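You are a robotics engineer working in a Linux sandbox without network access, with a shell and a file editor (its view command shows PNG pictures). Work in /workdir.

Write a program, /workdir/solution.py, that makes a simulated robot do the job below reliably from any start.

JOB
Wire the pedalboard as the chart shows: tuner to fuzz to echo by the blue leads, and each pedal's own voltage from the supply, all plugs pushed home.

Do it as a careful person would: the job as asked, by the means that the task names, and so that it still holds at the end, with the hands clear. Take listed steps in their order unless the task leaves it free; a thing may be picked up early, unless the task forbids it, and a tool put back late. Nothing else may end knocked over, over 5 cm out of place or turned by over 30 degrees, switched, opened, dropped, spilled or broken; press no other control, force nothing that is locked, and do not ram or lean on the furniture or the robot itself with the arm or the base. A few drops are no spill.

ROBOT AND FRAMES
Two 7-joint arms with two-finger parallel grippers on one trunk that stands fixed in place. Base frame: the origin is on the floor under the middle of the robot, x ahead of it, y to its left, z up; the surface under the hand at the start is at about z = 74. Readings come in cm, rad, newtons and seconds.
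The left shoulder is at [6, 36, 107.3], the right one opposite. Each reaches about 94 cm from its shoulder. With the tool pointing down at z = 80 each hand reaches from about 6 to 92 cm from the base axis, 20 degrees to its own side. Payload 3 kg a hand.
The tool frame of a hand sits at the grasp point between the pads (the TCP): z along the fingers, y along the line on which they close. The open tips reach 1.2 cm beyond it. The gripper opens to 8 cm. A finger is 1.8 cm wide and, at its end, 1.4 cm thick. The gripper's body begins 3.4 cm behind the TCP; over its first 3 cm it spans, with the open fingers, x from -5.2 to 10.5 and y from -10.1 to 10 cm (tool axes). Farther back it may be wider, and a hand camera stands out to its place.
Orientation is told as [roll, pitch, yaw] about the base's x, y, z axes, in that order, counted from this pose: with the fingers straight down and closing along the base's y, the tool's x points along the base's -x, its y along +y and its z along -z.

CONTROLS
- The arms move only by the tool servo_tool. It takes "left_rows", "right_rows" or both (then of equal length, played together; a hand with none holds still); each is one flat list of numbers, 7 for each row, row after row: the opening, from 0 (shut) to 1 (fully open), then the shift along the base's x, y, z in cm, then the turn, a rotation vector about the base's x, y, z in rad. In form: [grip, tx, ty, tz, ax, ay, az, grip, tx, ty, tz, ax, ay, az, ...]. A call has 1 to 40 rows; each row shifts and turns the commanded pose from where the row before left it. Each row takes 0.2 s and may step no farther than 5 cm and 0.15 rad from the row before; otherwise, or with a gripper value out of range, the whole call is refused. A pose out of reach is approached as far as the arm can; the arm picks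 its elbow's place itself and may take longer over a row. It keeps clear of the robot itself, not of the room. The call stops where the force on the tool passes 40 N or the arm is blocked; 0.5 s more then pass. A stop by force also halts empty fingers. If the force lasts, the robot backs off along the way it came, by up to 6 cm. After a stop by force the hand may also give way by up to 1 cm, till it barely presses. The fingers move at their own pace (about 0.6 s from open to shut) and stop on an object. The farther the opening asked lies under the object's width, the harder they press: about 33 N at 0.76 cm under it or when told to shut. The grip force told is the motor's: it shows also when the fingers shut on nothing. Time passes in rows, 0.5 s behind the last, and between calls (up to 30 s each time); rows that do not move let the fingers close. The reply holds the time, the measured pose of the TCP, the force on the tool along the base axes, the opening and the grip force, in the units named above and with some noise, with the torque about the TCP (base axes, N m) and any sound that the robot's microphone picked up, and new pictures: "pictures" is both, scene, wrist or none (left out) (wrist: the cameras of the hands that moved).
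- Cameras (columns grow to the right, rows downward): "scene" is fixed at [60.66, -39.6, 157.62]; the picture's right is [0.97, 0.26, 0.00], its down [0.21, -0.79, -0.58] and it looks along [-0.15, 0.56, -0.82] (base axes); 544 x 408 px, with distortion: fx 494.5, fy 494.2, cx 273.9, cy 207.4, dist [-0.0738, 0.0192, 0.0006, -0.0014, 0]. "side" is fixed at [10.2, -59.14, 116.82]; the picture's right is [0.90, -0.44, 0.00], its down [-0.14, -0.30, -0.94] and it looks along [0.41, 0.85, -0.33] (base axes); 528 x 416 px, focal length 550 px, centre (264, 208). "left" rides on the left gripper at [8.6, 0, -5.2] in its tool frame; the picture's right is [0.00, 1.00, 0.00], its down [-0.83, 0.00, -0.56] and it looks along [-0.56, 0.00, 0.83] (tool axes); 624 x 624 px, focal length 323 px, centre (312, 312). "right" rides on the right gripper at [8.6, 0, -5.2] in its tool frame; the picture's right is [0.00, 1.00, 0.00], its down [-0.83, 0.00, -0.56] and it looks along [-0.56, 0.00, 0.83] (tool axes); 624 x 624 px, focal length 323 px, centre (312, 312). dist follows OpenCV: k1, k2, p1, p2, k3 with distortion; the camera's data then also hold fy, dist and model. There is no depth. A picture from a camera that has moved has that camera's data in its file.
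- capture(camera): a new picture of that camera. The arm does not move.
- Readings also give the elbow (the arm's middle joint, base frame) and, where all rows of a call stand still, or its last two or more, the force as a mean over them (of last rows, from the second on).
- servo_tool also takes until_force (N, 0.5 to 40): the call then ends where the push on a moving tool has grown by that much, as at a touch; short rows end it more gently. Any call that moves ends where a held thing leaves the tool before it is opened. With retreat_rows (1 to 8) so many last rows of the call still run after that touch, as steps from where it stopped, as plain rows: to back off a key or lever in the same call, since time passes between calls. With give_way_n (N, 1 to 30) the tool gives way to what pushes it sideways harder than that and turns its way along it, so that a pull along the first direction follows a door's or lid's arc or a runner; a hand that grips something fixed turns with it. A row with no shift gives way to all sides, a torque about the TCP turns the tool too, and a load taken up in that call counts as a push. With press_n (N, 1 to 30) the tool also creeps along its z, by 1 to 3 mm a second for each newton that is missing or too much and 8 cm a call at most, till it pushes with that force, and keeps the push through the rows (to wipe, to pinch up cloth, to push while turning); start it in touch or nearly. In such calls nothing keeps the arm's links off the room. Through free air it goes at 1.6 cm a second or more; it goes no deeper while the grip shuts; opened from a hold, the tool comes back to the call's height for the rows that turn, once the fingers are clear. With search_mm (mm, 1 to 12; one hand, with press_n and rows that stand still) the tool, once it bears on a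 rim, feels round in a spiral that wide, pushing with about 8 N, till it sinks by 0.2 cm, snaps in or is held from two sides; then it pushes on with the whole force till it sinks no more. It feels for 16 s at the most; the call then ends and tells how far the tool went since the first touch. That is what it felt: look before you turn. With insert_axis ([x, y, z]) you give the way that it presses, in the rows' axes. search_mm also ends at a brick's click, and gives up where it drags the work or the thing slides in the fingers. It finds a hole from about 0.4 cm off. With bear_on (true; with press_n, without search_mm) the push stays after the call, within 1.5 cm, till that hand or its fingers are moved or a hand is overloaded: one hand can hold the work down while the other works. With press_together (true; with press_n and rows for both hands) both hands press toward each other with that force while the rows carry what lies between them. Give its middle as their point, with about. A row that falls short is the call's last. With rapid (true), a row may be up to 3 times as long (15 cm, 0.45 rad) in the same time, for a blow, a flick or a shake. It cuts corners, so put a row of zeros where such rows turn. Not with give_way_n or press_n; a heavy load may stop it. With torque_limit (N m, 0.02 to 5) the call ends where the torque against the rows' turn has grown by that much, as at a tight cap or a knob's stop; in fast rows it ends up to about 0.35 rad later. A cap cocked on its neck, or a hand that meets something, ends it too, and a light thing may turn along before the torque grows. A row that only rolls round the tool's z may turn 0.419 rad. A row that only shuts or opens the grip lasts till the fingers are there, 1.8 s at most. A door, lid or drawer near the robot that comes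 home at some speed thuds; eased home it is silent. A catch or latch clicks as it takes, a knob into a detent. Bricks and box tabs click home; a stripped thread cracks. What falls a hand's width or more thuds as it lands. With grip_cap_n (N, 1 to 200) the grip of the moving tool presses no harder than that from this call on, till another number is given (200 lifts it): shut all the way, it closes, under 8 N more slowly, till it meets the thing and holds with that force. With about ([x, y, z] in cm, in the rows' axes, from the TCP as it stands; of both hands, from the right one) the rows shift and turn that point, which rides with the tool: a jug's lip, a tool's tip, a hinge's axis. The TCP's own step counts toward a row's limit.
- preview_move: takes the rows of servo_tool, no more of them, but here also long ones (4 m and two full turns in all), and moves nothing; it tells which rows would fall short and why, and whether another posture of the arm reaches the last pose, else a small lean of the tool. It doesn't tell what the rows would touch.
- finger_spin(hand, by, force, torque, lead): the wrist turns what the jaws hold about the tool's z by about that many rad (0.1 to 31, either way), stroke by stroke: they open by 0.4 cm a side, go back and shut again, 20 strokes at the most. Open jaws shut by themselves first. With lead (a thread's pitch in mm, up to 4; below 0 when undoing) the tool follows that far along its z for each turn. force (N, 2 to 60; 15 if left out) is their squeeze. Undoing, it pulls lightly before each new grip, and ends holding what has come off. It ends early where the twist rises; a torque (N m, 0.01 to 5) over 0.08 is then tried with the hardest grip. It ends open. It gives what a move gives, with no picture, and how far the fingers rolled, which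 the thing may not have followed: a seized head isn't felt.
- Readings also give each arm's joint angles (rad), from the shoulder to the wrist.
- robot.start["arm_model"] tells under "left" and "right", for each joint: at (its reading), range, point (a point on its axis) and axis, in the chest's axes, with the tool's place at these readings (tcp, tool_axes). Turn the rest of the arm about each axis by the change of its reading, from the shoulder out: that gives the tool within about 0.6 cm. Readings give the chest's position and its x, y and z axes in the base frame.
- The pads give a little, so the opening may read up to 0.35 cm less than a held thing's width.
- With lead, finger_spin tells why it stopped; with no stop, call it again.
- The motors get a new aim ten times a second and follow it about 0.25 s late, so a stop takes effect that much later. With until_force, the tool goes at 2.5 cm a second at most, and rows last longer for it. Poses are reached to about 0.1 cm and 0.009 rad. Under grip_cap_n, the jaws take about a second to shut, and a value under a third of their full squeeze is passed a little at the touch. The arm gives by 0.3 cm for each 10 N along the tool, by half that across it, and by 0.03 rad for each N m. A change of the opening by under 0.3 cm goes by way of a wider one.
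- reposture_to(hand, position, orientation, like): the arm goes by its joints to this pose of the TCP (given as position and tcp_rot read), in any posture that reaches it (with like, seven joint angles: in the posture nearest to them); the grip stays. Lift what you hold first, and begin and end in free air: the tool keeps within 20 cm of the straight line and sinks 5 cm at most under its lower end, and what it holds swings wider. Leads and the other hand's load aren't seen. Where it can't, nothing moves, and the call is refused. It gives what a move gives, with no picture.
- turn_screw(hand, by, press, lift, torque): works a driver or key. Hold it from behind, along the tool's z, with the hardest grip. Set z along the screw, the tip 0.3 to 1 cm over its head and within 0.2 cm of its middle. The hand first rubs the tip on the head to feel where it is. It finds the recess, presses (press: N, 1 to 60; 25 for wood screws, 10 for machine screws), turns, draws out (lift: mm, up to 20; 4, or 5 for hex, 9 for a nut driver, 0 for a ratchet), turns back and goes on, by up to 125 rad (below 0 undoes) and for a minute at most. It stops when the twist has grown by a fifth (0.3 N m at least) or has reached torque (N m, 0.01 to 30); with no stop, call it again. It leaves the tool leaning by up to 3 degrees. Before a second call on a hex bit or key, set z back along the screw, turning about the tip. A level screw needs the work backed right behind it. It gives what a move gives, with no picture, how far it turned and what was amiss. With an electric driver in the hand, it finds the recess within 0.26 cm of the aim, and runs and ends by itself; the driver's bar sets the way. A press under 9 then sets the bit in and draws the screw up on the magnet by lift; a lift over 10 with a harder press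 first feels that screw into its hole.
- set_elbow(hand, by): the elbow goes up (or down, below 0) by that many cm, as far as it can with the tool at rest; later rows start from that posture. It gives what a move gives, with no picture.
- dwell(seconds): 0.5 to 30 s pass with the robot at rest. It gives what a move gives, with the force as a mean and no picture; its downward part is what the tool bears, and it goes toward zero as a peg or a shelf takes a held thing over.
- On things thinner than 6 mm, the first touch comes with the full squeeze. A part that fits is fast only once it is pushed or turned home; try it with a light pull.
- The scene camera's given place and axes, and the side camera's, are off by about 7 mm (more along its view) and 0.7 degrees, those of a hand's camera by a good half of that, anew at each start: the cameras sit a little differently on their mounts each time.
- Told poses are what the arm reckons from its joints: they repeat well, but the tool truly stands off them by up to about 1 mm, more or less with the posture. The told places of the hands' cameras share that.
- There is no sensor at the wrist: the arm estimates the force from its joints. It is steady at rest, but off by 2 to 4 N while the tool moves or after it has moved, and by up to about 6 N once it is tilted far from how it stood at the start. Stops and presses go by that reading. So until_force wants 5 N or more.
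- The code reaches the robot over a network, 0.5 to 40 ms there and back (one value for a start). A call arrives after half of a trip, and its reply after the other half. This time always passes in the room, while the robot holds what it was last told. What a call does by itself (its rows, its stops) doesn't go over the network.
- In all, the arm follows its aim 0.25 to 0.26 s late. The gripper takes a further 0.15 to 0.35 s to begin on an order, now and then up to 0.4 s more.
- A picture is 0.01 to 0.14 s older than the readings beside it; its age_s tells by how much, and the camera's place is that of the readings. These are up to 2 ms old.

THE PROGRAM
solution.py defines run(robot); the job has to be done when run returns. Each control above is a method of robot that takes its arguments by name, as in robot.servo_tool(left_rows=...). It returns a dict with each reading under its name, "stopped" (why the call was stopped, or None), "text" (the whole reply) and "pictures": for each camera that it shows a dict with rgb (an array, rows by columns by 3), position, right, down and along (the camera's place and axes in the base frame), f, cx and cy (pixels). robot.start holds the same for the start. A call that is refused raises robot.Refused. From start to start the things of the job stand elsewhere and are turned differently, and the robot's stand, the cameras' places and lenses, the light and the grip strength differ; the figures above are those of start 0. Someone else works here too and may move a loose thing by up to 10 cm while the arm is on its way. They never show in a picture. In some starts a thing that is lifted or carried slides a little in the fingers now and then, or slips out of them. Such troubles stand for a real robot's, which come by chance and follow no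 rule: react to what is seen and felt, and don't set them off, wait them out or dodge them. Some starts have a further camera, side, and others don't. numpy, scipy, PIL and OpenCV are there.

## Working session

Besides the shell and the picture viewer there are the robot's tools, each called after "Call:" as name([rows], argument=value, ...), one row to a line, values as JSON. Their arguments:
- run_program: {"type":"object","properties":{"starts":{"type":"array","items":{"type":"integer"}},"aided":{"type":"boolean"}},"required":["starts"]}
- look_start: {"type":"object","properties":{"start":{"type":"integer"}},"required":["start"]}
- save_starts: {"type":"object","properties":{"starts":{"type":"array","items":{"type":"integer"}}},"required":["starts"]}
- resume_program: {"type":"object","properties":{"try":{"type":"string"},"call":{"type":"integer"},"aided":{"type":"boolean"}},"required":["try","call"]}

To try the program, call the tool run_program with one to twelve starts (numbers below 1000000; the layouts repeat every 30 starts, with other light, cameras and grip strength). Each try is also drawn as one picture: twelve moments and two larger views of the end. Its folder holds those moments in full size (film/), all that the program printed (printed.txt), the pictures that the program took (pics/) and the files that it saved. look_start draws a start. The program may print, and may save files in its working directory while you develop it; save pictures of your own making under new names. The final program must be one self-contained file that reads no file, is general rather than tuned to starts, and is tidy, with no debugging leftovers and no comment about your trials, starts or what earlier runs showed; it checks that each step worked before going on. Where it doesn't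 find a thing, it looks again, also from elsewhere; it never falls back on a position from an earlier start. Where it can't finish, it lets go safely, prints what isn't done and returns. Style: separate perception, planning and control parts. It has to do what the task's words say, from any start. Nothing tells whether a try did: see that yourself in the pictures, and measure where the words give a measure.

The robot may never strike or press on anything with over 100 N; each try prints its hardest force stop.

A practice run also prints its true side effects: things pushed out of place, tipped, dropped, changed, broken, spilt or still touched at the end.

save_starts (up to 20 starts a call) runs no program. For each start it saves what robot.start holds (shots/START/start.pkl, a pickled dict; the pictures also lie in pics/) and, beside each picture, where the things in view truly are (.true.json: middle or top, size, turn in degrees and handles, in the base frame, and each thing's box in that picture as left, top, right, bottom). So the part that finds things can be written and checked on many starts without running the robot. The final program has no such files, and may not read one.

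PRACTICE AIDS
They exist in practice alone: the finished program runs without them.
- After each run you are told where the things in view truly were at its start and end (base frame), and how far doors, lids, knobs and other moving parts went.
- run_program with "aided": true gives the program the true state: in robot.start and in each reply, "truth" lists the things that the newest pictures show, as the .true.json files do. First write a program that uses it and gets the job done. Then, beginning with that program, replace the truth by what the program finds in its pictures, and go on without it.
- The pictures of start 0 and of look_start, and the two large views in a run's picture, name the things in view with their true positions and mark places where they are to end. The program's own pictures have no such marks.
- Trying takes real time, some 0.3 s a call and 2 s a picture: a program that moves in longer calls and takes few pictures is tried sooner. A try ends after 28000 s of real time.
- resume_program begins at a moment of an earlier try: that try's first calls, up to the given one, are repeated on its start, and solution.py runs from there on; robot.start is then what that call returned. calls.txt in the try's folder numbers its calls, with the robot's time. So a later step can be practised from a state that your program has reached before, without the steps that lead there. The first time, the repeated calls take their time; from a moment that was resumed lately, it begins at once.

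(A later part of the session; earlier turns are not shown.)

```bash
cd /workdir && cat src/h_job.py dev.py devkit.py build.py tr.py rp.py v.py tmp/lay2.py tmp/sub.py
```

```text
# ======================================================================================
# Control: the job
# ======================================================================================

class Job:
    MOST_STEPS = 30
    SURVEYS = ((0.0, 12.0), (14.0, 14.0), (-14.0, 14.0))

    def __init__(self, robot):
        self.robot, self.readings = robot, dict(robot.start)
        self.left, self.right = (Arm(robot, side, self.readings) for side in ("left", "right"))
        self.arm = self.left
        self.board = self.room = None
        self.board_doubted = False
        self.filled = set()
        self.strangers, self.bend = [], 1
        self.mishaps = []
        self.landings = []

    def run(self):
        for _ in range(self.MOST_STEPS):
            try:
                if self.room is None:
                    self.find_board()
                elif self.open_wires():
                    self.next_step()
                elif self.inspect():
                    self.arm.park()
                    print("The pedalboard is wired.")
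                    return
            except (Trouble, self.robot.Refused) as trouble:
                print("Trouble:", trouble)
                self.let_go()
        undone = [f"{left.name} to {right.name}" for left, right in self.open_wires()]
        print("Not done:", ", ".join(undone) or "the last check that all plugs are home")

    def open_wires(self):
        return [wire for wire in CHART if not self.filled.issuperset(wire)]

    # ---- Looking -------------------------------------------------------------------

    def use(self, arm):
        if arm is not self.arm:
            self.arm.park()
            self.arm = arm
        if not arm.calibrated:
            self.calibrate()

    def overlook(self, side, out):
        self.arm.asked_opening = FULL_OPENING
        self.arm.travel(Pose(self.board.point(side, out, TABLE + 27.0), self.board.yaw, -0.15))
        return self.arm.look()

    def find_board(self):
        """Find the board, at first roughly and then by its sockets, and map the table around it."""
        self.right.park()
        self.board = search_board([View(picture) for picture in self.robot.start["pictures"].values()])
        for x, y in ((45, 20), (55, 5), (60, 28), (45, -10)):
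            if self.board is None:
                self.left.travel(Pose(np.array([x, y, HANG_HEIGHT]), 0.0))
                scene = View(self.robot.capture(camera="scene")["pictures"]["scene"])
                self.board = search_board([self.left.look(), scene])
        if self.board is None:
            raise Trouble("the pedalboard is nowhere to be seen")
        views = [self.overlook(side, 12.0) for side in (12.0, 0.0, -12.0)]
        self.board = search_board(views) or self.board
        self.calibrate()
        self.room = Room([view.with_mount(self.left.mount) for view in views], self.board)

    def calibrate(self):
        """Look at the sockets from several sides, to learn how the hand's camera sits."""
        arm, board, views = self.arm, self.board, []
        stands = [(-13, 13, 15, 0.45, 0.25), (-3, 13, 14, -0.4, 0.25), (0, 8, 12, 0, 0),
                  (3, 13, 14, 0.4, 0.25), (13, 13, 15, -0.45, 0.25)]
        if arm is self.right:
            stands = [(-24, 13, 15, 0.5, 0.25), (-18, 9, 13, 0.0, 0.1), (-12, 13, 14, -0.3, 0.25),
                      (-12, 12, 13, 0.5, 0.25), (-6, 12, 14, 0.1, 0.25)]
        for side, out, height, turn, tilt in stands:
            pose = Pose(board.point(side, out, TABLE + height), board.yaw + turn, tilt)
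            if arm.reaches(pose):
                arm.travel(pose)
                views.append(arm.look())
        doubt = [1.0, 1.0, 0.05, 0.05] if arm is self.left else [0.1, 0.1, 0.05, 0.004]
        board, mount, agreeing = fit_sockets(views, board, self.empty_sockets(), arm.mount, doubt,
                                             [0.4, 0.4, 0.5, 0.008, 0.008, 0.008], 1.0)
        if len(agreeing) < 4:
            raise Trouble(f"the {arm.side} camera does not find the sockets")
        arm.mount, arm.calibrated = mount, True
        if arm is self.left:
            self.board = board

    def empty_sockets(self):
        return [socket for socket in SOCKETS.values() if socket not in self.filled]

    def check_board(self, view):
        """Find the board anew if this overview shows it elsewhere."""
        rough = search_board([view])
        if rough and (np.linalg.norm(rough.origin - self.board.origin) > 2.0 or abs(rough.yaw - self.board.yaw) > 0.08):
            print("The board has moved.")
        elif not self.board_doubted:
            return view
        self.board, self.board_doubted = rough or self.board, False
        self.calibrate()
        return self.overlook(*self.SURVEYS[0])

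    def scene(self, view, around, margin, least=LIKELY_PLUG):
        ground = Ground(view, self.board, Grid.around(around.reshape(-1, 3), margin, 10))
        plugs = [plug for kind in (PATCH, POWER) for plug in find_plugs(ground, self.room, kind, least)]
        return Scene(self.board, self.room, ground, plugs, frozenset(self.filled))

    def survey(self, side, out):
        self.use(self.left)
        view = self.check_board(self.overlook(side, out))
        return self.scene(view, self.board.point([-38, 38], [[0], [30]], 0), 1.0)

    # ---- Choosing what to do next ---------------------------------------------------

    def next_step(self):
        begun = [wire for wire in self.open_wires() if self.filled.intersection(wire)]
        if begun:
            self.finish_wire(*sorted(begun[0], key=lambda socket: socket not in self.filled))
        else:
            self.begin_wire()

    def wariness(self, grasp):
        """The added cost of a grasp like one that has failed."""
        return sum(0.7 + 1.3 * (abs(pose.yaw - grasp.pose.yaw) < 0.25) for pose in self.mishaps
                   if np.linalg.norm(pose.position - grasp.pose.position) < 1.5)

    def choose(self, options, arms=None):
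        """Of (cost, grasp, plan) options the cheapest that an arm can do, as (arm, grasp, plan); or None."""
        options = [(cost + grasp.cost + self.wariness(grasp), grasp, plan) for cost, grasp, plan in options
                   if grasp.cost + self.wariness(grasp) < FAIR_GRASP + 1.5]
        ranked = sorted(((cost + 0.8 * (arm is self.right), arm, grasp, plan) for cost, grasp, plan in options
                         for arm in arms or (self.left, self.right)), key=lambda option: option[0])
        beyond = set()
        for _, arm, grasp, plan in ranked:
            if (arm, grasp) not in beyond:
                poses = plan.poses(self.board, grasp.pose)
                if not arm.reaches(*poses[:2]):
                    beyond.add((arm, grasp))
                elif arm.reaches(*poses):
                    return arm, grasp, plan
        return None

    def begin_wire(self):
        for stand in self.SURVEYS:
            scene = self.survey(*stand)
            leads = [lead for kind in {wire[0].kind for wire in self.open_wires()}
                     for lead in find_loose_leads(scene.ground, [plug for plug in scene.plugs if plug.kind is kind])]
            choice = (self.choose(first_steps(scene, leads, self.open_wires()))
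                      or self.choose(option for lead in leads for option in hauls(scene, lead, 0.0)))
            if choice and isinstance(choice[2], Haul):
                return self.haul(scene, *choice)
            if choice:
                self.strangers = [plug for lead in leads for plug in lead.plugs
                                  if lead is not choice[2].lead and plug.kind is choice[2].plug.kind]
                self.bend = choice[2].lead.bend(choice[2].plug)
                return self.connect(scene, *choice)
        raise Trouble("no loose lead can be taken")

    def finish_wire(self, done, socket):
        last = sum(wire[0].kind is socket.kind for wire in self.open_wires()) == 1
        for stand in self.SURVEYS:
            scene = self.survey(*stand)
            lead = find_other_end(scene.ground, [plug for plug in scene.plugs if plug.kind is socket.kind],
                                  seated_plug(self.board, done), None if last else self.strangers)
            if lead:
                step = Step(lead, lead.plugs[0], socket)
                choice = self.choose((0.0, grasp, step) for grasp in plug_grasps(scene, step.plug))
                if choice:
                    return self.connect(scene, *choice)
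                break
        return self.lay_again(scene, lead, done, socket)

    # ---- Handling ------------------------------------------------------------------

    def connect(self, scene, arm, grasp, step):
        """Look at the plug from close by, take it and put it into its socket."""
        print(f"Taking a {step.plug.kind.name} plug to {step.socket.name} with the {arm.side} hand.")
        poses = step.poses(self.board, grasp.pose)
        overhead = [poses[0].shifted(ahead * heading(grasp.pose.yaw)) for ahead in (5.0, 2.5)]
        overhead = [pose for pose in overhead if scene.clearance(pose, grasp.opening) > 0 and arm.reaches(pose, *poses)]
        self.approach(arm, grasp, (*overhead[:1], *poses))

        scene = self.scene(arm.look(), step.plug.middle, 9.0, least=0.5)
        plug = next((plug for plug in scene.plugs if plug.same_as(step.plug)), None)
        choice = plug and self.choose(((0.7 * abs(other.pose.yaw - grasp.pose.yaw), other, replace(step, plug=plug))
                                       for other in plug_grasps(scene, plug)), [arm])
        self.mishaps.append((choice[1] if choice else grasp).pose)
        if not choice:
            raise Trouble("there is no room for the fingers" if plug else "the plug is not where it was seen")
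        _, grasp, step = choice
        arm.prepare(*step.poses(self.board, grasp.pose))
        pose = self.take(grasp)
        self.follow(step, pose)
        self.plug_in(step.socket, Hold.of(plug, pose))
        self.mishaps.pop()

    def approach(self, arm, grasp, poses):
        self.use(arm)
        arm.asked_opening = grasp.opening
        arm.prepare(*poses)
        arm.move(poses[0])

    def take(self, grasp):
        """Go down on a thing and shut the fingers; returns the pose in which they hold it."""
        arm = self.arm
        arm.asked_opening = grasp.opening
        arm.move(grasp.pose.at_height(FREE_HEIGHT), grasp.pose.at_height(max(TABLE + 6.0, grasp.pose.position[2] + 2.5)))
        if arm.try_move(grasp.pose, speed=2.5, eased=True, until_force=8.0):
            if arm.pose.position[2] > grasp.pose.position[2] + max(grasp.width / 2 - 0.1, 0.15):
                raise Trouble("something is in the way of the fingers")
            arm.try_move(arm.pose.shifted(0.08 * UP))
        arm.set_opening(0.0)
        if not grasp.width - 0.3 < arm.opening < grasp.width + 0.12:
            opening = arm.opening
            arm.set_opening(grasp.opening)
            raise Trouble(f"the fingers shut to {opening:.2f} cm, not to {grasp.width:.2f} cm")
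        return arm.pose

    def follow(self, step, start):
        """Carry the held plug to the front of its socket. Among plugged leads, feel for a snag while lifting."""
        route = step.route(self.board, start)
        lift = route[:1] if step.landing is None else route[:3]
        if not any(self.filled.issuperset(wire) for wire in CHART):
            self.arm.move(*lift, speed=12.0)
        elif self.arm.try_move(*lift, speed=2.5, until_force=9.0):
            self.arm.try_move(start.at_height(CARRY_HEIGHT), start.shifted(0.6 * UP), speed=8.0)
            self.arm.set_opening(self.arm.opening + 1.2)
            raise Trouble("the lead is caught or has slipped out")
        if step.landing is None:
            self.arm.move(route[1], speed=12.0)
        else:
            self.landings.append((step.socket, step.landing))
            self.arm.move(route[3], speed=14.0, turn_rate=0.6, eased=True)
            self.arm.move(route[4], speed=10.0)

    def sight(self, socket, hold):
        """Look over the held plug at its socket; returns how the plug is held and where the board truly is."""
        arm = self.arm
        for lower in (0.0, 0.9):
            arm.move(ready_pose(self.board, socket, hold.tilt).shifted(-lower * UP), speed=10.0)
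            view = View(arm.look().picture, arm.mount)
            hold, match = measure_hold(view, arm.pose, hold)
            print("  hold", np.round([*hold.middle, hold.tilt, match], 2)) if match < 0.3 or lower else 0
            if match < 0.25 or not -0.25 < hold.tilt < 0.5:
                raise Trouble("the plug does not sit well in the fingers")
            tip = arm.pose.position + arm.pose.axes @ hold.middle + socket.kind.tip * heading(self.board.yaw)
            hidden = view.cast(tip, self.board.origin[2] - 0.9)
            board, _, agreeing = fit_sockets([view], self.board, [socket], arm.mount, [0.2, 0.2, 0.2, 0.001], [0] * 6, 0.7)
            if agreeing and (lower or self.board.local(hidden)[1] > 1.0):
                return hold, board
        self.board_doubted = True
        raise Trouble(f"{socket.name} is not where it was")

    def plug_in(self, socket, hold):
        arm, kind = self.arm, socket.kind
        for attempt in range(3):
            hold, board = self.sight(socket, hold)
            above, lined_up, home = way_in(board, socket, hold)
            arm.move(above, lined_up, speed=8.0)
            snapped = self.push(home, kind, search=attempt > 0)
            gap = (home.position - arm.pose.position) @ heading(board.yaw)
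            print("  push", snapped, round(gap, 2))
            if snapped or gap < 0.45 * (kind.tip - kind.seated):
                self.release(socket)
                return None if snapped else self.push_again(socket, gap)
            arm.move(lined_up, above, speed=5.0)
        raise Trouble(f"the plug does not go into {socket.name}")

    def push(self, home, kind, search):
        """Push the lined-up plug in, as far as the fingers allow; returns whether it snapped home."""
        arm, ahead = self.arm, heading(home.yaw)
        if search:
            arm.send([[0.0] * 6] * 5, press_n=kind.push - 2, search_mm=4, insert_axis=ahead.tolist())
        else:
            room = self.board.local(home.position)[1] - FINGER_WIDTH / 2 - FINGER_REACH * np.sin(home.tilt)
            arm.try_move(home.shifted(min(1.1, room + 0.5) * ahead), speed=1.5, until_force=kind.push)
        return "snap" in self.readings["text"]

    def release(self, socket):
        self.arm.set_opening(2 * socket.kind.radius + 0.8)
        self.filled.add(socket)
        self.arm.move(self.arm.pose.at_height(FREE_HEIGHT), speed=10.0)

    def push_again(self, socket, gap):
        """Take a plug that stands out of its socket by `gap`, and push it home."""
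        plug, shift = seated_plug(self.board, socket), gap * heading(self.board.yaw)
        plug = replace(plug, middle=plug.middle - shift)
        choice = self.choose((0.0, socket_grasp(plug, tilt), Haul(shift)) for tilt in (0.0, 0.2))
        if choice is None:
            raise Trouble(f"the plug in {socket.name} is out of reach")
        arm, grasp, push = choice
        print(f"Pushing the plug in {socket.name} home with the {arm.side} hand.")
        self.approach(arm, grasp, push.poses(self.board, grasp.pose))
        print("  again", self.push(self.take(grasp).shifted(shift), plug.kind, search=False))
        self.release(socket)

    def haul(self, scene, arm, grasp, haul):
        print(f"Drawing a lead into the open with the {arm.side} hand.")
        self.approach(arm, grasp, haul.poses(self.board, grasp.pose))
        self.mishaps.append(grasp.pose)
        pose = self.take(grasp).shifted(0.6 * UP)
        arm.try_move(pose, pose.shifted(haul.shift), speed=2.5, until_force=12.0)
        arm.set_opening(grasp.width + 1.0)
        arm.move(arm.pose.at_height(FREE_HEIGHT))

    def lay_again(self, scene, lead, done, mate):
        """Pull a lead's first plug out again and let the lead down anew, as its other plug cannot be taken."""
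        plug = seated_plug(self.board, done)
        lead = lead or Lead((plug,), plug.middle[None, :2])
        scene = replace(scene, filled=scene.filled - {done})
        choice = self.choose((cost + 1.5 * sum(socket is done and abs(side - tried) < 3 for socket, tried in self.landings),
                              socket_grasp(plug, tilt), Step(lead, plug, done, side))
                             for tilt in (0.0, 0.2) for cost, side in landings(scene, lead, self.bend, done, mate))
        if choice is None:
            raise Trouble(f"the other plug of the lead in {done.name} cannot be taken")
        arm, grasp, step = choice
        print(f"Laying the lead in {done.name} again with the {arm.side} hand.")
        self.approach(arm, grasp, step.poses(self.board, grasp.pose))
        pose = self.take(grasp)
        drawn = pose.shifted(-(plug.kind.tip + 1.0) * heading(pose.yaw))
        if arm.try_move(drawn, speed=2.5, until_force=30.0):
            arm.set_opening(grasp.opening)
            raise Trouble(f"the plug does not come out of {done.name}")
        self.filled.remove(done)
        self.follow(step, drawn)
        self.plug_in(done, Hold.of(plug, pose))

    def inspect(self):
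        """Look at every plug from close by; returns whether all are home."""
        sockets = sorted(self.filled, key=lambda socket: -socket.side)
        for group in (sockets[:2], sockets[2:5], sockets[5:]):
            pose = Pose(self.board.point(np.mean([socket.side for socket in group]), 5.0, FREE_HEIGHT), self.board.yaw, 0.2)
            self.use(self.left if self.left.reaches(pose) else self.right)
            self.arm.asked_opening = FULL_OPENING
            self.arm.travel(pose)
            view = self.arm.look()
            print("  seats", [(*np.round(measure_seat(view, seated_plug(self.board, socket)), 2).tolist(), spot_socket(view, self.board, socket, 0.3) is None) for socket in group])
        return True

    def let_go(self):
        """Lay down what the hand holds, and rise."""
        arm = self.arm
        if arm.asked_opening == 0.0:
            if arm.opening > 0.2:
                side, out = self.board.local(arm.pose.position)
                over = replace(arm.pose, position=self.board.point(np.clip(side, -16, 18), np.clip(out, 12, 15), 0.0))
                arm.try_move(over.at_height(max(arm.pose.position[2], CARRY_HEIGHT)), over.at_height(CARRY_HEIGHT), speed=10.0)
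                arm.try_move(over.at_height(TABLE + 2.0), speed=2.0, eased=True, until_force=7.0)
            arm.set_opening(arm.opening + 1.2)
        if arm.pose.position[2] < FREE_HEIGHT:
            arm.try_move(arm.pose.at_height(FREE_HEIGHT), speed=10.0)


def run(robot):
    Job(robot).run()
MOST_TROUBLES=3
class _Enough(BaseException): pass
def run(robot):
    import builtins
    robot=Recorder(robot); job=Job(robot); t0=_time.time(); n=[0]
    def log(*a):
        text=' '.join(map(str,a)); robot.note(text)
        for x,y in (('Taking a ',''),(' plug to ','>'),(' with the ',' '),(' hand.',''),('the force on the tool changed by as much as was asked','touch')): text=text.replace(x,y)
        builtins.print('%.0f'%job.readings['t'],text[:110],flush=True)
        n[0]+=text.startswith(('Trouble','Laying','Drawing'))
        if n[0]>MOST_TROUBLES: raise _Enough()
    globals()['print']=log
    try: job.run()
    except _Enough: pass
    finally:
        job.robot.note('end',board=(job.board.origin,job.board.yaw),mounts=(job.left.mount,job.right.mount))
        builtins.print('real %.0f cpu %.0f'%(_time.time()-t0,_time.process_time()),{k:int(v) for k,v in robot.real.items()},len(job.filled))
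# dev only: records every reply for replay
import pickle as _pickle, time as _time
class Recorder:
    def __init__(self, robot):
        self._r=robot; self.real={}; self.start=robot.start; self.Refused=robot.Refused
        self._f=open('rec.pkl','wb'); _pickle.dump(('start',{},dict(robot.start)),self._f); self._f.flush()
    def note(self,name,**k):
        _pickle.dump(('note:'+name,k,None),self._f); self._f.flush()
    def __getattr__(self,name):
        def call(**k):
            t=_time.time()
            try: r=getattr(self._r,name)(**k)
            except self._r.Refused as e:
                _pickle.dump((name,k,{'refused':str(e)}),self._f); self._f.flush(); raise
            self.real[name]=self.real.get(name,0)+_time.time()-t; r=dict(r,real=_time.time()-t)
            _pickle.dump((name,k,dict(r)),self._f); self._f.flush(); return r
        return call
import sys,glob
parts=[open(f).read().strip('\n') for f in sorted(glob.glob('/workdir/src/*.py'))]
text='\n\n\n'.join(parts)+'\n'
open('/workdir/lib.py','w').write(text)
if len(sys.argv)>1 and sys.argv[1]!='final':
    text+='\n\n'+open('/workdir/devkit.py').read()+'\n\n'+open('/workdir/'+sys.argv[1]).read()
if len(sys.argv)>1: open('/workdir/solution.py','w').write(text)
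import sys
from ev import *
# tr.py run lo hi : trace of calls in board coordinates
np.set_printoptions(legacy='1.25',precision=2,suppress=True,linewidth=200)
b,E,R=events(sys.argv[1]); lo,hi=map(float,sys.argv[2:4]); t=0; c='left'
for n,k,r in R[1:]:
    if n.startswith('note:'):
        if lo<=t<=hi: print('   #',n[5:100])
        continue
    t=r.get('t',t)
    if not lo<=t<=hi: continue
    if n=='capture': print('%.1f look'%t); continue
    if 'refused' in r: print('refused',r); continue
    c='right' if 'right_rows' in k or k.get('hand')=='right' else 'left'
    p=np.array(r[c+'_position']); rot=r[c+'_tcp_rot']; F=np.array(r[c+'_force']); 
    print('%.1f'%t,n[:5],c[0],'s%.1f d%.2f z%.2f yaw%.2f tilt%.2f'%(*b.local(p),p[2],rot[2]-b.yaw,-rot[1]),'op%.2f g%.0f'%(r[c+'_opening'],r[c+'_finger_force']),'F',np.round([F@heading(b.yaw),F@heading(b.yaw+1.5708),F[2]]).astype(int),
      {a[:6]:v for a,v in k.items() if a in('until_force','search_mm')} or '',(r['stopped'] or '')[:70],'SNAP' if 'snap' in r['text'] else '',[l for l in r['text'].split('\n') if 'heard' in l and 'snap' not in l] or '')
from ev import *
np.set_printoptions(legacy='1.25',precision=2,suppress=True,linewidth=200)
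class Fake:
    Refused=KeyError
    def __init__(s,st): s.start=st
_cache={}
def state(run,t):
    """a Job as it stood at the capture nearest t, and that capture"""
    if run not in _cache:
        b,E,R=events(run); _cache[run]=(b,E,R,Room([e['view'] for e in E[:3]],b))
    b,E,R,room=_cache[run]; e=min(E,key=lambda e:abs(e['t']-t))
    job=Job(Fake(R[0][2])); job.board=b; job.room=room; target=None
    for n,k,r in R[1:e['i']+1]:
        if n.startswith('note:Taking'): target=[s for s in SOCKETS.values() if ' to '+s.name+' with' in n][0]
        if n.startswith('note:Laying'): target=[s for s in SOCKETS.values() if ' in '+s.name+' again' in n][0]; job.filled.discard(target)
        if n.startswith('note:  push True'): job.filled.add(target)
        if r: job.readings.update({a:v for a,v in r.items() if a!='pictures'})
    job.target=target
    return job,e
def survey_scene(job,e): return job.scene(e['view'],job.board.point([-38,38],[[0],[30]],0),1.0)
def near_scene(job,e): return job.scene(e['view'],e['pose'].position-5*heading(e['pose'].yaw),9.0,least=0.5)
def say(b,p): return '%s s%.1f d%.1f y%.2f q%.2f'%(p.kind.name,*b.local(p.middle),wrap(p.yaw-b.yaw),p.quality)
def sayg(b,g): return 'y%.2f t%.2f o%.1f c%.1f'%(wrap(g.pose.yaw-b.yaw),g.pose.tilt,g.opening,g.cost)
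if __name__=='__main__':
    import sys
    for arg in sys.argv[1:]:
        run,ts=arg.split(':')
        for t in ts.split(','):
            job,e=state(run,float(t)); b=job.board
            sc=survey_scene(job,e) if e['pose'].position[2]>95 else near_scene(job,e)
            print(run,t,[s.name for s in job.filled])
            for p in sc.plugs: print('  ',say(b,p),[sayg(b,g) for g in plug_grasps(sc,p)[:3]])
import sys
from ev import *
# v.py run:t1,t2,.. [run:...] ; nearest captures, turned so that the board is on top
ims=[]; scale=0.7; cols=4
for arg in sys.argv[1:]:
    if '=' in arg: exec(arg); continue
    run,ts=arg.split(':'); b,E,R=events(run)
    sel=[]
    for t in ts.split(','):
        if '-' in t: lo,hi=map(float,t.split('-')); sel+=[e for e in E if lo<=e['t']<=hi]
        else: sel.append(min(E,key=lambda e:abs(e['t']-float(t))))
    for e in sel:
        im=np.uint8(255*(e['view'].rgb/255)**0.8)
        for n,k,r in R[e['i']+1:e['i']+6]:   # where the fingers went next
            if n=='capture': break
            if n=='servo_tool' and 'until_force' in k and r[e['cam']+'_position'][2]<78:
                c=e['cam']; _,p,y=r[c+'_tcp_rot']; P=Pose(np.array(r[c+'_position']),y,-p); o=r[c+'_opening']
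                for sg in(1,-1):
                    q=P.position+np.array([[x,sg*(o/2+w),1.27] for x,w in((-.9,0),(.9,0),(.9,1.43),(-.9,1.43))])@P.axes.T
                    cv2.polylines(im,[np.int32(e['view'].project(q))],True,(0,255,0),1)
                break
        im=np.ascontiguousarray(im[::-1,::-1]); cv2.putText(im,'%s t%.0f'%(run[-7:],e['t']),(5,20),0,0.7,(255,255,0),2); ims.append(im)
sheet(ims,cols,'tmp/a.png',scale)
import sys; sys.path.insert(0,'/workdir')
from ev import *
ims=[]
for run in sys.argv[1:]:
    b,E,R=events(run); last=0
    for e in E:
        if e['pose'].position[2]>100 and e['t']>25 and abs(b.local(e['pose'].position)[0])<2 and e['t']-last>9:
            last=e['t']
            S,O=np.meshgrid(np.arange(36,-38,-0.125),np.arange(-4,28,0.125))
            im=e['view'].sample(e['view'].rgb,b.point(S,O,74.6))
            im=np.uint8(255*(im/255)**0.8)
            for s in range(-30,31,10):
                for d in (0,10,20): cv2.circle(im,(int((36-s)*8),int((d+4)*8)),2,(255,255,255),-1)
            cv2.putText(im,run[4:]+' t%.0f'%e['t'],(5,20),0,0.7,(255,255,0),2); ims.append(im)
sheet(ims,4,'tmp/a.png',0.85)
def sub(path,old,new,count=1):
    path='/workdir/src/'+path
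    s=open(path).read(); assert old in s,(path,old); open(path,'w').write(s.replace(old,new,count))
def between(path,start,end,new):
    path='/workdir/src/'+path
    s=open(path).read(); i=s.index(start); j=s.index(end,i) if end else len(s); open(path,'w').write(s[:i]+new+s[j:])
```

```bash
cd /workdir && sed -i 's/MOST_TROUBLES=3/MOST_TROUBLES=4/' dev.py && python build.py dev.py && python -c "import solution"
```

```text
(no output)
```

Call:
run_program(starts=[0,1,3,4,5,6], aided=true)

```text
start 0: the program ran to its end; ended at 343 s after 169 calls; force stops 0; side effects: none; picture: runs/016_start0/film.png
truly, at the start (base frame, cm): blue patch lead middle [43.2, 17.2, 74.3]; patch plug middle [39.0, 28.0, 74.7], turned 10.0 degrees; patch plug middle [43.2, 28.7, 74.7], turned 11.0 degrees; blue patch lead middle [48.1, 3.1, 74.4]; patch plug middle [50.8, -8.1, 74.7], turned -176.0 degrees; patch plug middle [46.7, -8.4, 74.7], turned -176.0 degrees; black power lead middle [51.3, 13.9, 74.3]; power plug middle [47.4, 23.6, 74.5], turned 10.0 degrees; power plug middle [51.6, 24.3, 74.5], turned 10.0 degrees; black power lead middle [37.8, 9.6, 74.3]; power plug middle [44.4, 1.5, 74.5], turned -152.0 degrees; power plug middle [40.7, -0.4, 74.5], turned -152.0 degrees; door lever middle [23.9, 55.1, 102.1], turned to -0.0 degrees (shut 0.0, open 40.0); pedalboard middle [64.5, 12.9, 77.9], turned -99.0 degrees; small valve middle [53.4, -18.4, 78.2], turned -30.0 degrees; fuse middle [47.5, -18.4, 76.0], turned -90.0 degrees
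truly, at the end (base frame, cm): blue patch lead middle [48.8, 28.3, 76.0]; patch plug middle [60.2, 29.3, 77.8], turned -99.0 degrees; patch plug middle [59.4, 24.2, 77.8], turned -99.0 degrees; blue patch lead middle [46.6, 10.4, 76.1]; patch plug middle [58.3, 17.0, 77.8], turned -98.0 degrees; patch plug middle [56.0, 2.0, 77.8], turned -99.0 degrees; black power lead middle [47.7, 15.8, 76.0]; power plug middle [58.2, 20.7, 77.8], turned -98.0 degrees; power plug middle [56.2, 7.7, 77.8], turned -99.0 degrees; black power lead middle [46.8, 7.1, 76.7]; power plug middle [54.9, -1.4, 77.8], turned 81.0 degrees; power plug middle [56.8, 11.6, 77.8], turned -98.0 degrees; door lever middle [23.9, 55.1, 102.1], turned to -0.0 degrees (shut 0.0, open 40.0); small valve middle [53.4, -23.6, 78.2], turned -70.0 degrees; pilot bulb middle [47.5, -23.6, 76.5], turned -90.0 degrees; small valve middle [53.4, -18.4, 78.2], turned -30.0 degrees
truly, parts that move: door lever turns from 0 (shut) to 40 (open) degrees: -0 at the start, -0 to -0 on the way, -0 at the end
23 blue>echo in left
56   push True -0.01
61 blue>fuzz out left
79   hold [-1.47  0.07  0.16  0.04  0.48]
85   push True -0.11
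89 black>fuzz 9 V left
134   push True 0.02
138 black>supply 9 V left
161   push True -0.08
165 black>supply 18 V left
206   push True -0.09
211 black>echo 18 V left
232   push True 0.14
236 Drawing a lead into the open left
257 blue>fuzz in left
303   push True -0.06
307 blue>tuner out left
331   push True -0.12
335   seats [(-0.03, 0.37, True), (-0.07, 0.39, True)]
336   seats [(-0.16, 0.28, True), (-0.05, 0.38, True), (-0.01, 0.31, True)]
338   seats [(0.16, 0.29, True), (0.11, 0.33, True), (0.05, 0.33, True)]
342 The pedalboard is wired.
real 776 cpu 26 {'reposture_to': 20, 'servo_tool': 685, 'capture': 46} 8

start 1: the program ran to its end; ended at 387 s after 190 calls; force stops 0; side effects: pb power2 is still touched; picture: runs/016_start1/film.png
truly, at the start (base frame, cm): blue patch lead middle [49.8, 21.6, 74.3]; patch plug middle [48.3, 33.0, 74.7], turned -3.0 degrees; patch plug middle [52.5, 32.8, 74.7], turned -3.0 degrees; blue patch lead middle [66.4, 14.3, 74.4]; patch plug middle [66.4, 2.8, 74.7], turned 170.0 degrees; patch plug middle [62.3, 3.5, 74.7], turned 168.0 degrees; black power lead middle [64.3, 16.1, 74.4]; power plug middle [61.1, 26.3, 74.5], turned 6.0 degrees; power plug middle [65.8, 26.4, 74.6], turned 6.0 degrees; black power lead middle [57.0, 1.2, 74.3]; power plug middle [64.1, -6.4, 74.5], turned -148.0 degrees; power plug middle [60.6, -8.6, 74.5], turned -148.0 degrees; door lever middle [33.9, 55.1, 102.1], turned to -0.0 degrees (shut 0.0, open 40.0); small valve middle [63.4, -18.4, 78.2], turned -30.0 degrees; rectifier valve middle [69.2, -18.4, 79.4], turned -65.0 degrees; fuse middle [57.5, -18.4, 76.0], turned -90.0 degrees
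truly, at the end (base frame, cm): blue patch lead middle [59.2, 29.7, 76.0]; patch plug middle [70.4, 32.4, 77.8], turned -91.0 degrees; patch plug middle [70.3, 27.2, 77.8], turned -90.0 degrees; blue patch lead middle [59.5, 12.3, 75.9]; patch plug middle [70.2, 20.0, 77.8], turned -90.0 degrees; patch plug middle [70.1, 4.8, 77.8], turned -91.0 degrees; black power lead middle [60.4, 17.0, 75.2]; power plug middle [69.7, 23.6, 77.8], turned -91.0 degrees; power plug middle [69.5, 10.4, 77.3], turned -94.0 degrees; black power lead middle [57.7, 5.2, 75.3]; power plug middle [65.4, 12.7, 74.6], turned -76.0 degrees; power plug middle [69.4, 1.2, 77.8], turned -91.0 degrees; pedalboard middle [76.9, 16.7, 77.9], turned -91.0 degrees; wiring chart middle [91.4, 2.8, 87.7], turned -88.0 degrees; small valve middle [63.4, -18.4, 78.2], turned -30.0 degrees; rectifier valve middle [69.2, -18.4, 79.4], turned -65.0 degrees
truly, parts that move: door lever turns from 0 (shut) to 40 (open) degrees: -0 at the start, -0 to -0 on the way, -0 at the end
19 Drawing a lead into the open left
37 blue>echo in left
67   hold [-2.36 -0.06  0.77 -0.08  0.42]
72   push False 1.81
90   push True -1.43
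94 blue>fuzz out left
115   push True -0.09
119 black>fuzz 9 V left
158   push True 0.03
162 black>supply 9 V left
169 Trouble: something is in the way of the fingers
172 black>supply 9 V left
179 Trouble: something is in the way of the fingers
182 Laying the lead in fuzz 9 V again left
217   push False 0.83
227   push True 0.03
231 black>supply 9 V left
256   push True -0.12
260 blue>fuzz in left
303   push True -0.03
307 blue>tuner out left
331   push True -0.07
335 black>echo 18 V left
375   push True -0.09
380 black>supply 18 V left
387 Trouble: something is in the way of the fingers
real 856 cpu 23 {'reposture_to': 2, 'servo_tool': 779, 'capture': 51} 7

start 3: the program ran to its end; ended at 294 s after 149 calls; force stops 0; side effects: none; picture: runs/016_start3/film.png
truly, at the start (base frame, cm): blue patch lead middle [49.5, 21.2, 74.3]; patch plug middle [48.7, 32.8, 74.7], turned -7.0 degrees; patch plug middle [52.9, 32.3, 74.7], turned -7.0 degrees; blue patch lead middle [56.0, 6.8, 74.8]; patch plug middle [62.7, -2.7, 74.7], turned 42.0 degrees; patch plug middle [59.8, -2.8, 74.8], turned 11.0 degrees; black power lead middle [61.1, 16.2, 74.4]; power plug middle [57.5, 25.5, 74.6], turned 8.0 degrees; power plug middle [61.3, 27.0, 74.5], turned 8.0 degrees; black power lead middle [57.1, 8.0, 74.4]; power plug middle [54.6, -2.0, 74.5], turned 158.0 degrees; power plug middle [50.9, -0.6, 74.5], turned 156.0 degrees; door lever middle [33.9, 60.1, 102.1], turned to -0.0 degrees (shut 0.0, open 40.0); fuse middle [57.5, -13.4, 76.0], turned -90.0 degrees; pilot bulb middle [57.5, -18.6, 76.5], turned -90.0 degrees; small valve middle [63.4, -13.4, 78.2], turned -30.0 degrees
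truly, at the end (base frame, cm): blue patch lead middle [58.0, 33.4, 76.0]; patch plug middle [69.0, 36.4, 77.8], turned -87.0 degrees; patch plug middle [69.2, 31.2, 77.8], turned -87.0 degrees; blue patch lead middle [59.3, 15.8, 76.5]; patch plug middle [70.3, 8.8, 77.8], turned 92.0 degrees; patch plug middle [69.6, 24.0, 77.8], turned 93.0 degrees; black power lead middle [58.6, 22.8, 75.1]; power plug middle [68.8, 27.6, 77.8], turned -88.0 degrees; power plug middle [67.7, 14.9, 74.6], turned -102.0 degrees; black power lead middle [56.3, 16.6, 74.3]; power plug middle [53.5, 6.4, 74.6], turned 159.0 degrees; power plug middle [52.5, 7.7, 74.6], turned 170.0 degrees; pedalboard middle [76.4, 21.1, 77.9], turned -87.0 degrees; wiring chart middle [91.4, 8.2, 87.7], turned -87.0 degrees; pilot bulb middle [57.5, -18.6, 76.5], turned -90.0 degrees; small valve middle [63.4, -13.4, 78.2], turned -30.0 degrees
truly, parts that move: door lever turns from 0 (shut) to 40 (open) degrees: -0 at the start, -0 to -0 on the way, -0 at the end
20 black>fuzz 9 V left
51   push True -0.33
55 black>supply 9 V left
78   push False -0.8
81 Pushing the plug in supply 9 V home left
85 Trouble: something is in the way of the fingers
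88 Drawing a lead into the open left
107 blue>echo in left
146   push False 0.55
149 Pushing the plug in echo in home left
157   again True
162 blue>fuzz out left
192   push True -0.55
197 blue>fuzz in left
242   hold [-2.78  0.1   0.87 -0.06  0.51]
248   push True -0.54
253 blue>tuner out left
276   push True -0.76
281 Drawing a lead into the open left
291 Trouble: something is in the way of the fingers
294 Drawing a lead into the open left
real 658 cpu 28 {'reposture_to': 9, 'servo_tool': 579, 'capture': 41} 6

start 4: the program ran to its end; ended at 342 s after 186 calls; force stops 0; side effects: none; picture: runs/016_start4/film.png
truly, at the start (base frame, cm): blue patch lead middle [49.2, 25.1, 74.3]; patch plug middle [50.0, 36.6, 74.7], turned -15.0 degrees; patch plug middle [54.1, 35.5, 74.7], turned -15.0 degrees; blue patch lead middle [65.1, 1.0, 74.3]; patch plug middle [64.5, -10.6, 74.7], turned 166.0 degrees; patch plug middle [60.4, -9.6, 74.7], turned 166.0 degrees; black power lead middle [56.7, 15.9, 74.3]; power plug middle [58.4, 26.5, 74.5], turned -21.0 degrees; power plug middle [62.9, 24.2, 74.5], turned -26.0 degrees; black power lead middle [53.8, 8.9, 74.4]; power plug middle [54.3, -1.9, 74.5], turned 171.0 degrees; power plug middle [49.1, -0.2, 74.5], turned 169.0 degrees; door lever middle [33.9, 55.1, 102.1], turned to -0.0 degrees (shut 0.0, open 40.0); rectifier valve middle [69.2, -18.4, 79.4], turned -65.0 degrees; small valve middle [63.4, -18.4, 78.2], turned -30.0 degrees; power valve middle [75.0, -18.4, 78.7], turned -50.0 degrees
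truly, at the end (base frame, cm): blue patch lead middle [54.1, 29.3, 76.1]; patch plug middle [65.1, 32.7, 77.8], turned -87.0 degrees; patch plug middle [65.4, 27.5, 77.8], turned -87.0 degrees; blue patch lead middle [55.6, 12.1, 76.0]; patch plug middle [65.8, 20.3, 77.8], turned -86.0 degrees; patch plug middle [66.6, 5.2, 77.8], turned -87.0 degrees; black power lead middle [55.7, 16.8, 76.0]; power plug middle [65.0, 23.9, 77.8], turned -86.0 degrees; power plug middle [65.7, 10.7, 77.8], turned -87.0 degrees; black power lead middle [58.6, 8.3, 79.5]; power plug middle [65.3, 14.7, 77.7], turned -88.0 degrees; power plug middle [66.2, 1.5, 77.8], turned -87.0 degrees; door lever middle [33.9, 55.1, 102.1], turned to -0.0 degrees (shut 0.0, open 40.0); pilot bulb middle [57.5, -23.6, 76.5], turned -90.0 degrees; small valve middle [63.4, -23.6, 78.2], turned -70.0 degrees; fuse middle [57.5, -18.4, 76.0], turned -90.0 degrees
truly, parts that move: door lever turns from 0 (shut) to 40 (open) degrees: -0 at the start, -0 to -0 on the way, -0 at the end
17 blue>echo in left
50   push True 0.1
54 blue>fuzz out left
75   push True 0.04
80 black>echo 18 V left
121   push True 0.17
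130 black>supply 18 V left
138 Trouble: something is in the way of the fingers
146 black>supply 18 V left
153 Trouble: something is in the way of the fingers
162 black>supply 18 V left
187   push True 0.07
191 black>fuzz 9 V left
230   push True -0.11
234 black>supply 9 V left
237 Trouble: the plug is not where it was seen
240 black>supply 9 V left
260   push True 0.15
264 blue>fuzz in left
304   push True -0.09
308 blue>tuner out left
331   push True -0.1
335   seats [(0.01, 0.38, True), (-0.04, 0.41, True)]
336   seats [(-0.06, 0.31, True), (0.03, 0.38, True), (0.44, 0.35, True)]
338   seats [(0.22, 0.32, True), (0.15, 0.36, True), (0.1, 0.38, True)]
342 The pedalboard is wired.
real 826 cpu 24 {'servo_tool': 738, 'capture': 59, 'reposture_to': 3} 8

start 5: the program ran to its end; ended at 285 s after 151 calls; force stops 0; side effects: pb power2 is still touched; picture: runs/016_start5/film.png
truly, at the start (base frame, cm): blue patch lead middle [55.4, 23.1, 74.6]; patch plug middle [54.5, 34.5, 74.7], turned -5.0 degrees; patch plug middle [57.4, 34.3, 74.7], turned -2.0 degrees; blue patch lead middle [65.2, 15.4, 74.3]; patch plug middle [66.6, 4.0, 74.7], turned 176.0 degrees; patch plug middle [62.4, 4.3, 74.7], turned 176.0 degrees; black power lead middle [65.2, 30.1, 74.3]; power plug middle [62.4, 40.2, 74.5], turned 4.0 degrees; power plug middle [66.6, 40.5, 74.5], turned 4.0 degrees; black power lead middle [57.5, 19.4, 74.3]; power plug middle [58.8, 9.0, 74.5], turned 173.0 degrees; power plug middle [53.1, 9.5, 74.5], turned 170.0 degrees; door lever middle [38.9, 60.1, 102.1], turned to -0.0 degrees (shut 0.0, open 40.0); fuse middle [62.5, -13.4, 76.0], turned -90.0 degrees; pilot bulb middle [62.5, -18.6, 76.5], turned -90.0 degrees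; door middle [10.0, 60.1, 99.9], turned to 0.0 degrees (shut 0.0, open 100.0)
truly, at the end (base frame, cm): blue patch lead middle [58.6, 32.8, 75.1]; patch plug middle [72.0, 32.4, 77.8], turned -94.0 degrees; patch plug middle [62.5, 21.2, 74.7], turned -140.0 degrees; blue patch lead middle [59.7, 13.1, 76.1]; patch plug middle [70.7, 20.1, 77.8], turned -94.0 degrees; patch plug middle [69.9, 4.9, 77.8], turned -94.0 degrees; black power lead middle [60.9, 17.8, 75.7]; power plug middle [70.6, 23.6, 77.5], turned -95.0 degrees; power plug middle [69.7, 10.5, 77.8], turned -95.0 degrees; black power lead middle [65.6, 19.9, 76.0]; power plug middle [57.2, 12.4, 74.6], turned -47.0 degrees; power plug middle [57.5, 18.9, 74.6], turned -84.0 degrees; pedalboard middle [77.5, 16.4, 77.9], turned -94.0 degrees; wiring chart middle [96.2, 16.8, 87.7], turned -94.0 degrees; fuse middle [62.5, -13.4, 76.0], turned -90.0 degrees; small valve middle [68.4, -13.4, 78.2], turned -30.0 degrees
truly, parts that move: door lever turns from 0 (shut) to 40 (open) degrees: -0 at the start, -0 to -0 on the way, -0 at the end; door turns from 0 (shut) to 100 (open) degrees: 0 at the start, 0 to 0 on the way, 0 at the end
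22 black>supply 9 V left
54   push True -0.11
59 black>fuzz 9 V left
77   push True -0.26
81 blue>echo in left
116   hold [-0.17 -0.07  0.7   0.25  0.46]
121   push True 0.13
126 blue>fuzz out left
152   push False 0.29
155 Pushing the plug in fuzz out home left
161   again False
166 blue>tuner out left
209   push False 1.0
211 Pushing the plug in tuner out home left
219   again True
223 blue>fuzz in left
225 Trouble: the plug is not where it was seen
227 blue>fuzz in left
229 Trouble: the plug is not where it was seen
230 blue>fuzz in left
233 Trouble: the plug is not where it was seen
235 Laying the lead in tuner out again left
273   push True -0.28
277 blue>fuzz in left
285 Trouble: something is in the way of the fingers
real 701 cpu 17 {'reposture_to': 5, 'servo_tool': 630, 'capture': 47} 5

start 6: the program ran to its end; ended at 375 s after 186 calls; force stops 0; side effects: none; picture: runs/016_start6/film.png
truly, at the start (base frame, cm): blue patch lead middle [39.4, 25.6, 74.5]; patch plug middle [39.6, 37.2, 74.7], turned -11.0 degrees; patch plug middle [43.7, 36.2, 74.7], turned -11.0 degrees; blue patch lead middle [49.4, 12.4, 74.3]; patch plug middle [51.4, 1.0, 74.7], turned 180.0 degrees; patch plug middle [47.2, 1.0, 74.7], turned 180.0 degrees; black power lead middle [59.3, 32.8, 74.3]; power plug middle [54.5, 41.9, 74.5], turned 19.0 degrees; power plug middle [58.4, 43.3, 74.5], turned 19.0 degrees; black power lead middle [38.4, 16.0, 74.3]; power plug middle [43.6, 7.0, 74.5], turned -162.0 degrees; power plug middle [39.6, 5.6, 74.5], turned -161.0 degrees; door lever middle [23.9, 60.1, 102.1], turned to -0.0 degrees (shut 0.0, open 40.0); small valve middle [53.4, -13.4, 78.2], turned -30.0 degrees; fuse middle [47.5, -13.4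, 76.0], turned -90.0 degrees; rectifier valve middle [59.2, -13.4, 79.4], turned -65.0 degrees
truly, at the end (base frame, cm): blue patch lead middle [48.3, 28.9, 76.0]; patch plug middle [59.5, 31.4, 77.8], turned -92.0 degrees; patch plug middle [59.4, 26.2, 77.8], turned -92.0 degrees; blue patch lead middle [48.3, 11.6, 76.2]; patch plug middle [59.2, 19.0, 77.8], turned -91.0 degrees; patch plug middle [58.7, 3.8, 77.8], turned -92.0 degrees; black power lead middle [48.9, 16.8, 75.6]; power plug middle [58.6, 22.6, 77.8], turned -91.0 degrees; power plug middle [58.3, 9.4, 77.7], turned -92.0 degrees; black power lead middle [47.6, 15.4, 75.6]; power plug middle [47.7, 5.9, 74.7], turned -175.0 degrees; power plug middle [58.4, 13.4, 77.8], turned -91.0 degrees; fuse middle [47.5, -13.4, 76.0], turned -90.0 degrees; pedalboard middle [65.8, 15.6, 77.9], turned -92.0 degrees; small valve middle [53.4, -13.4, 78.2], turned -30.0 degrees; rectifier valve middle [59.2, -13.4, 79.4], turned -65.0 degrees
truly, parts that move: door lever turns from 0 (shut) to 40 (open) degrees: -0 at the start, -0 to -0 on the way, -0 at the end
22 blue>echo in left
54   push True -0.3
57 blue>fuzz out left
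78   push True -0.56
83 black>fuzz 9 V left
127   push True 0.06
131 black>supply 9 V left
152   push True -0.06
156 blue>fuzz in left
198   push True -0.56
203 blue>tuner out left
227   push True -0.54
232 black>supply 18 V left
248 Trouble: the lead is caught or has slipped out
251 black>supply 18 V left
291   push True -0.02
296 black>echo 18 V left
303 Trouble: something is in the way of the fingers
307 black>echo 18 V left
316 Trouble: something is in the way of the fingers
322 Laying the lead in supply 18 V again left
356   push True -0.11
360 black>echo 18 V left
375 Trouble: the lead is caught or has slipped out
real 833 cpu 21 {'reposture_to': 7, 'servo_tool': 753, 'capture': 51} 7
```

```bash
cd /workdir && python tmp/lay2.py 016_start1 016_start3 && cat ev.py
```

```text
from lib import *
from tools import *
def events(run):
    """captures with context"""
    R=rec(run); last=dict(R[0][2]); note=''; out=[]; end=[k for n,k,r in R if n=='note:end']
    board=Board(*end[0]['board']) if end else None; mounts=dict(zip(('left','right'),end[0]['mounts'])) if end else {}
    for i,(n,k,r) in enumerate(R):
        if n.startswith('note:'): note=n[5:]; continue
        last.update({a:b for a,b in r.items() if a not in('pictures',)})
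        if n=='capture' and k['camera'] in('left','right'):
            c=k['camera']; _,p,y=last[c+'_tcp_rot']
            out.append(dict(i=i,t=last['t'],note=note,cam=c,view=View(r['pictures'][c],mounts.get(c,np.zeros(6)),float(last[c+'_opening'])),pose=Pose(np.array(last[c+'_position']),y,-p),truth=r.get('truth',[]),opening=float(last[c+'_opening'])))
    return board,out,R
```

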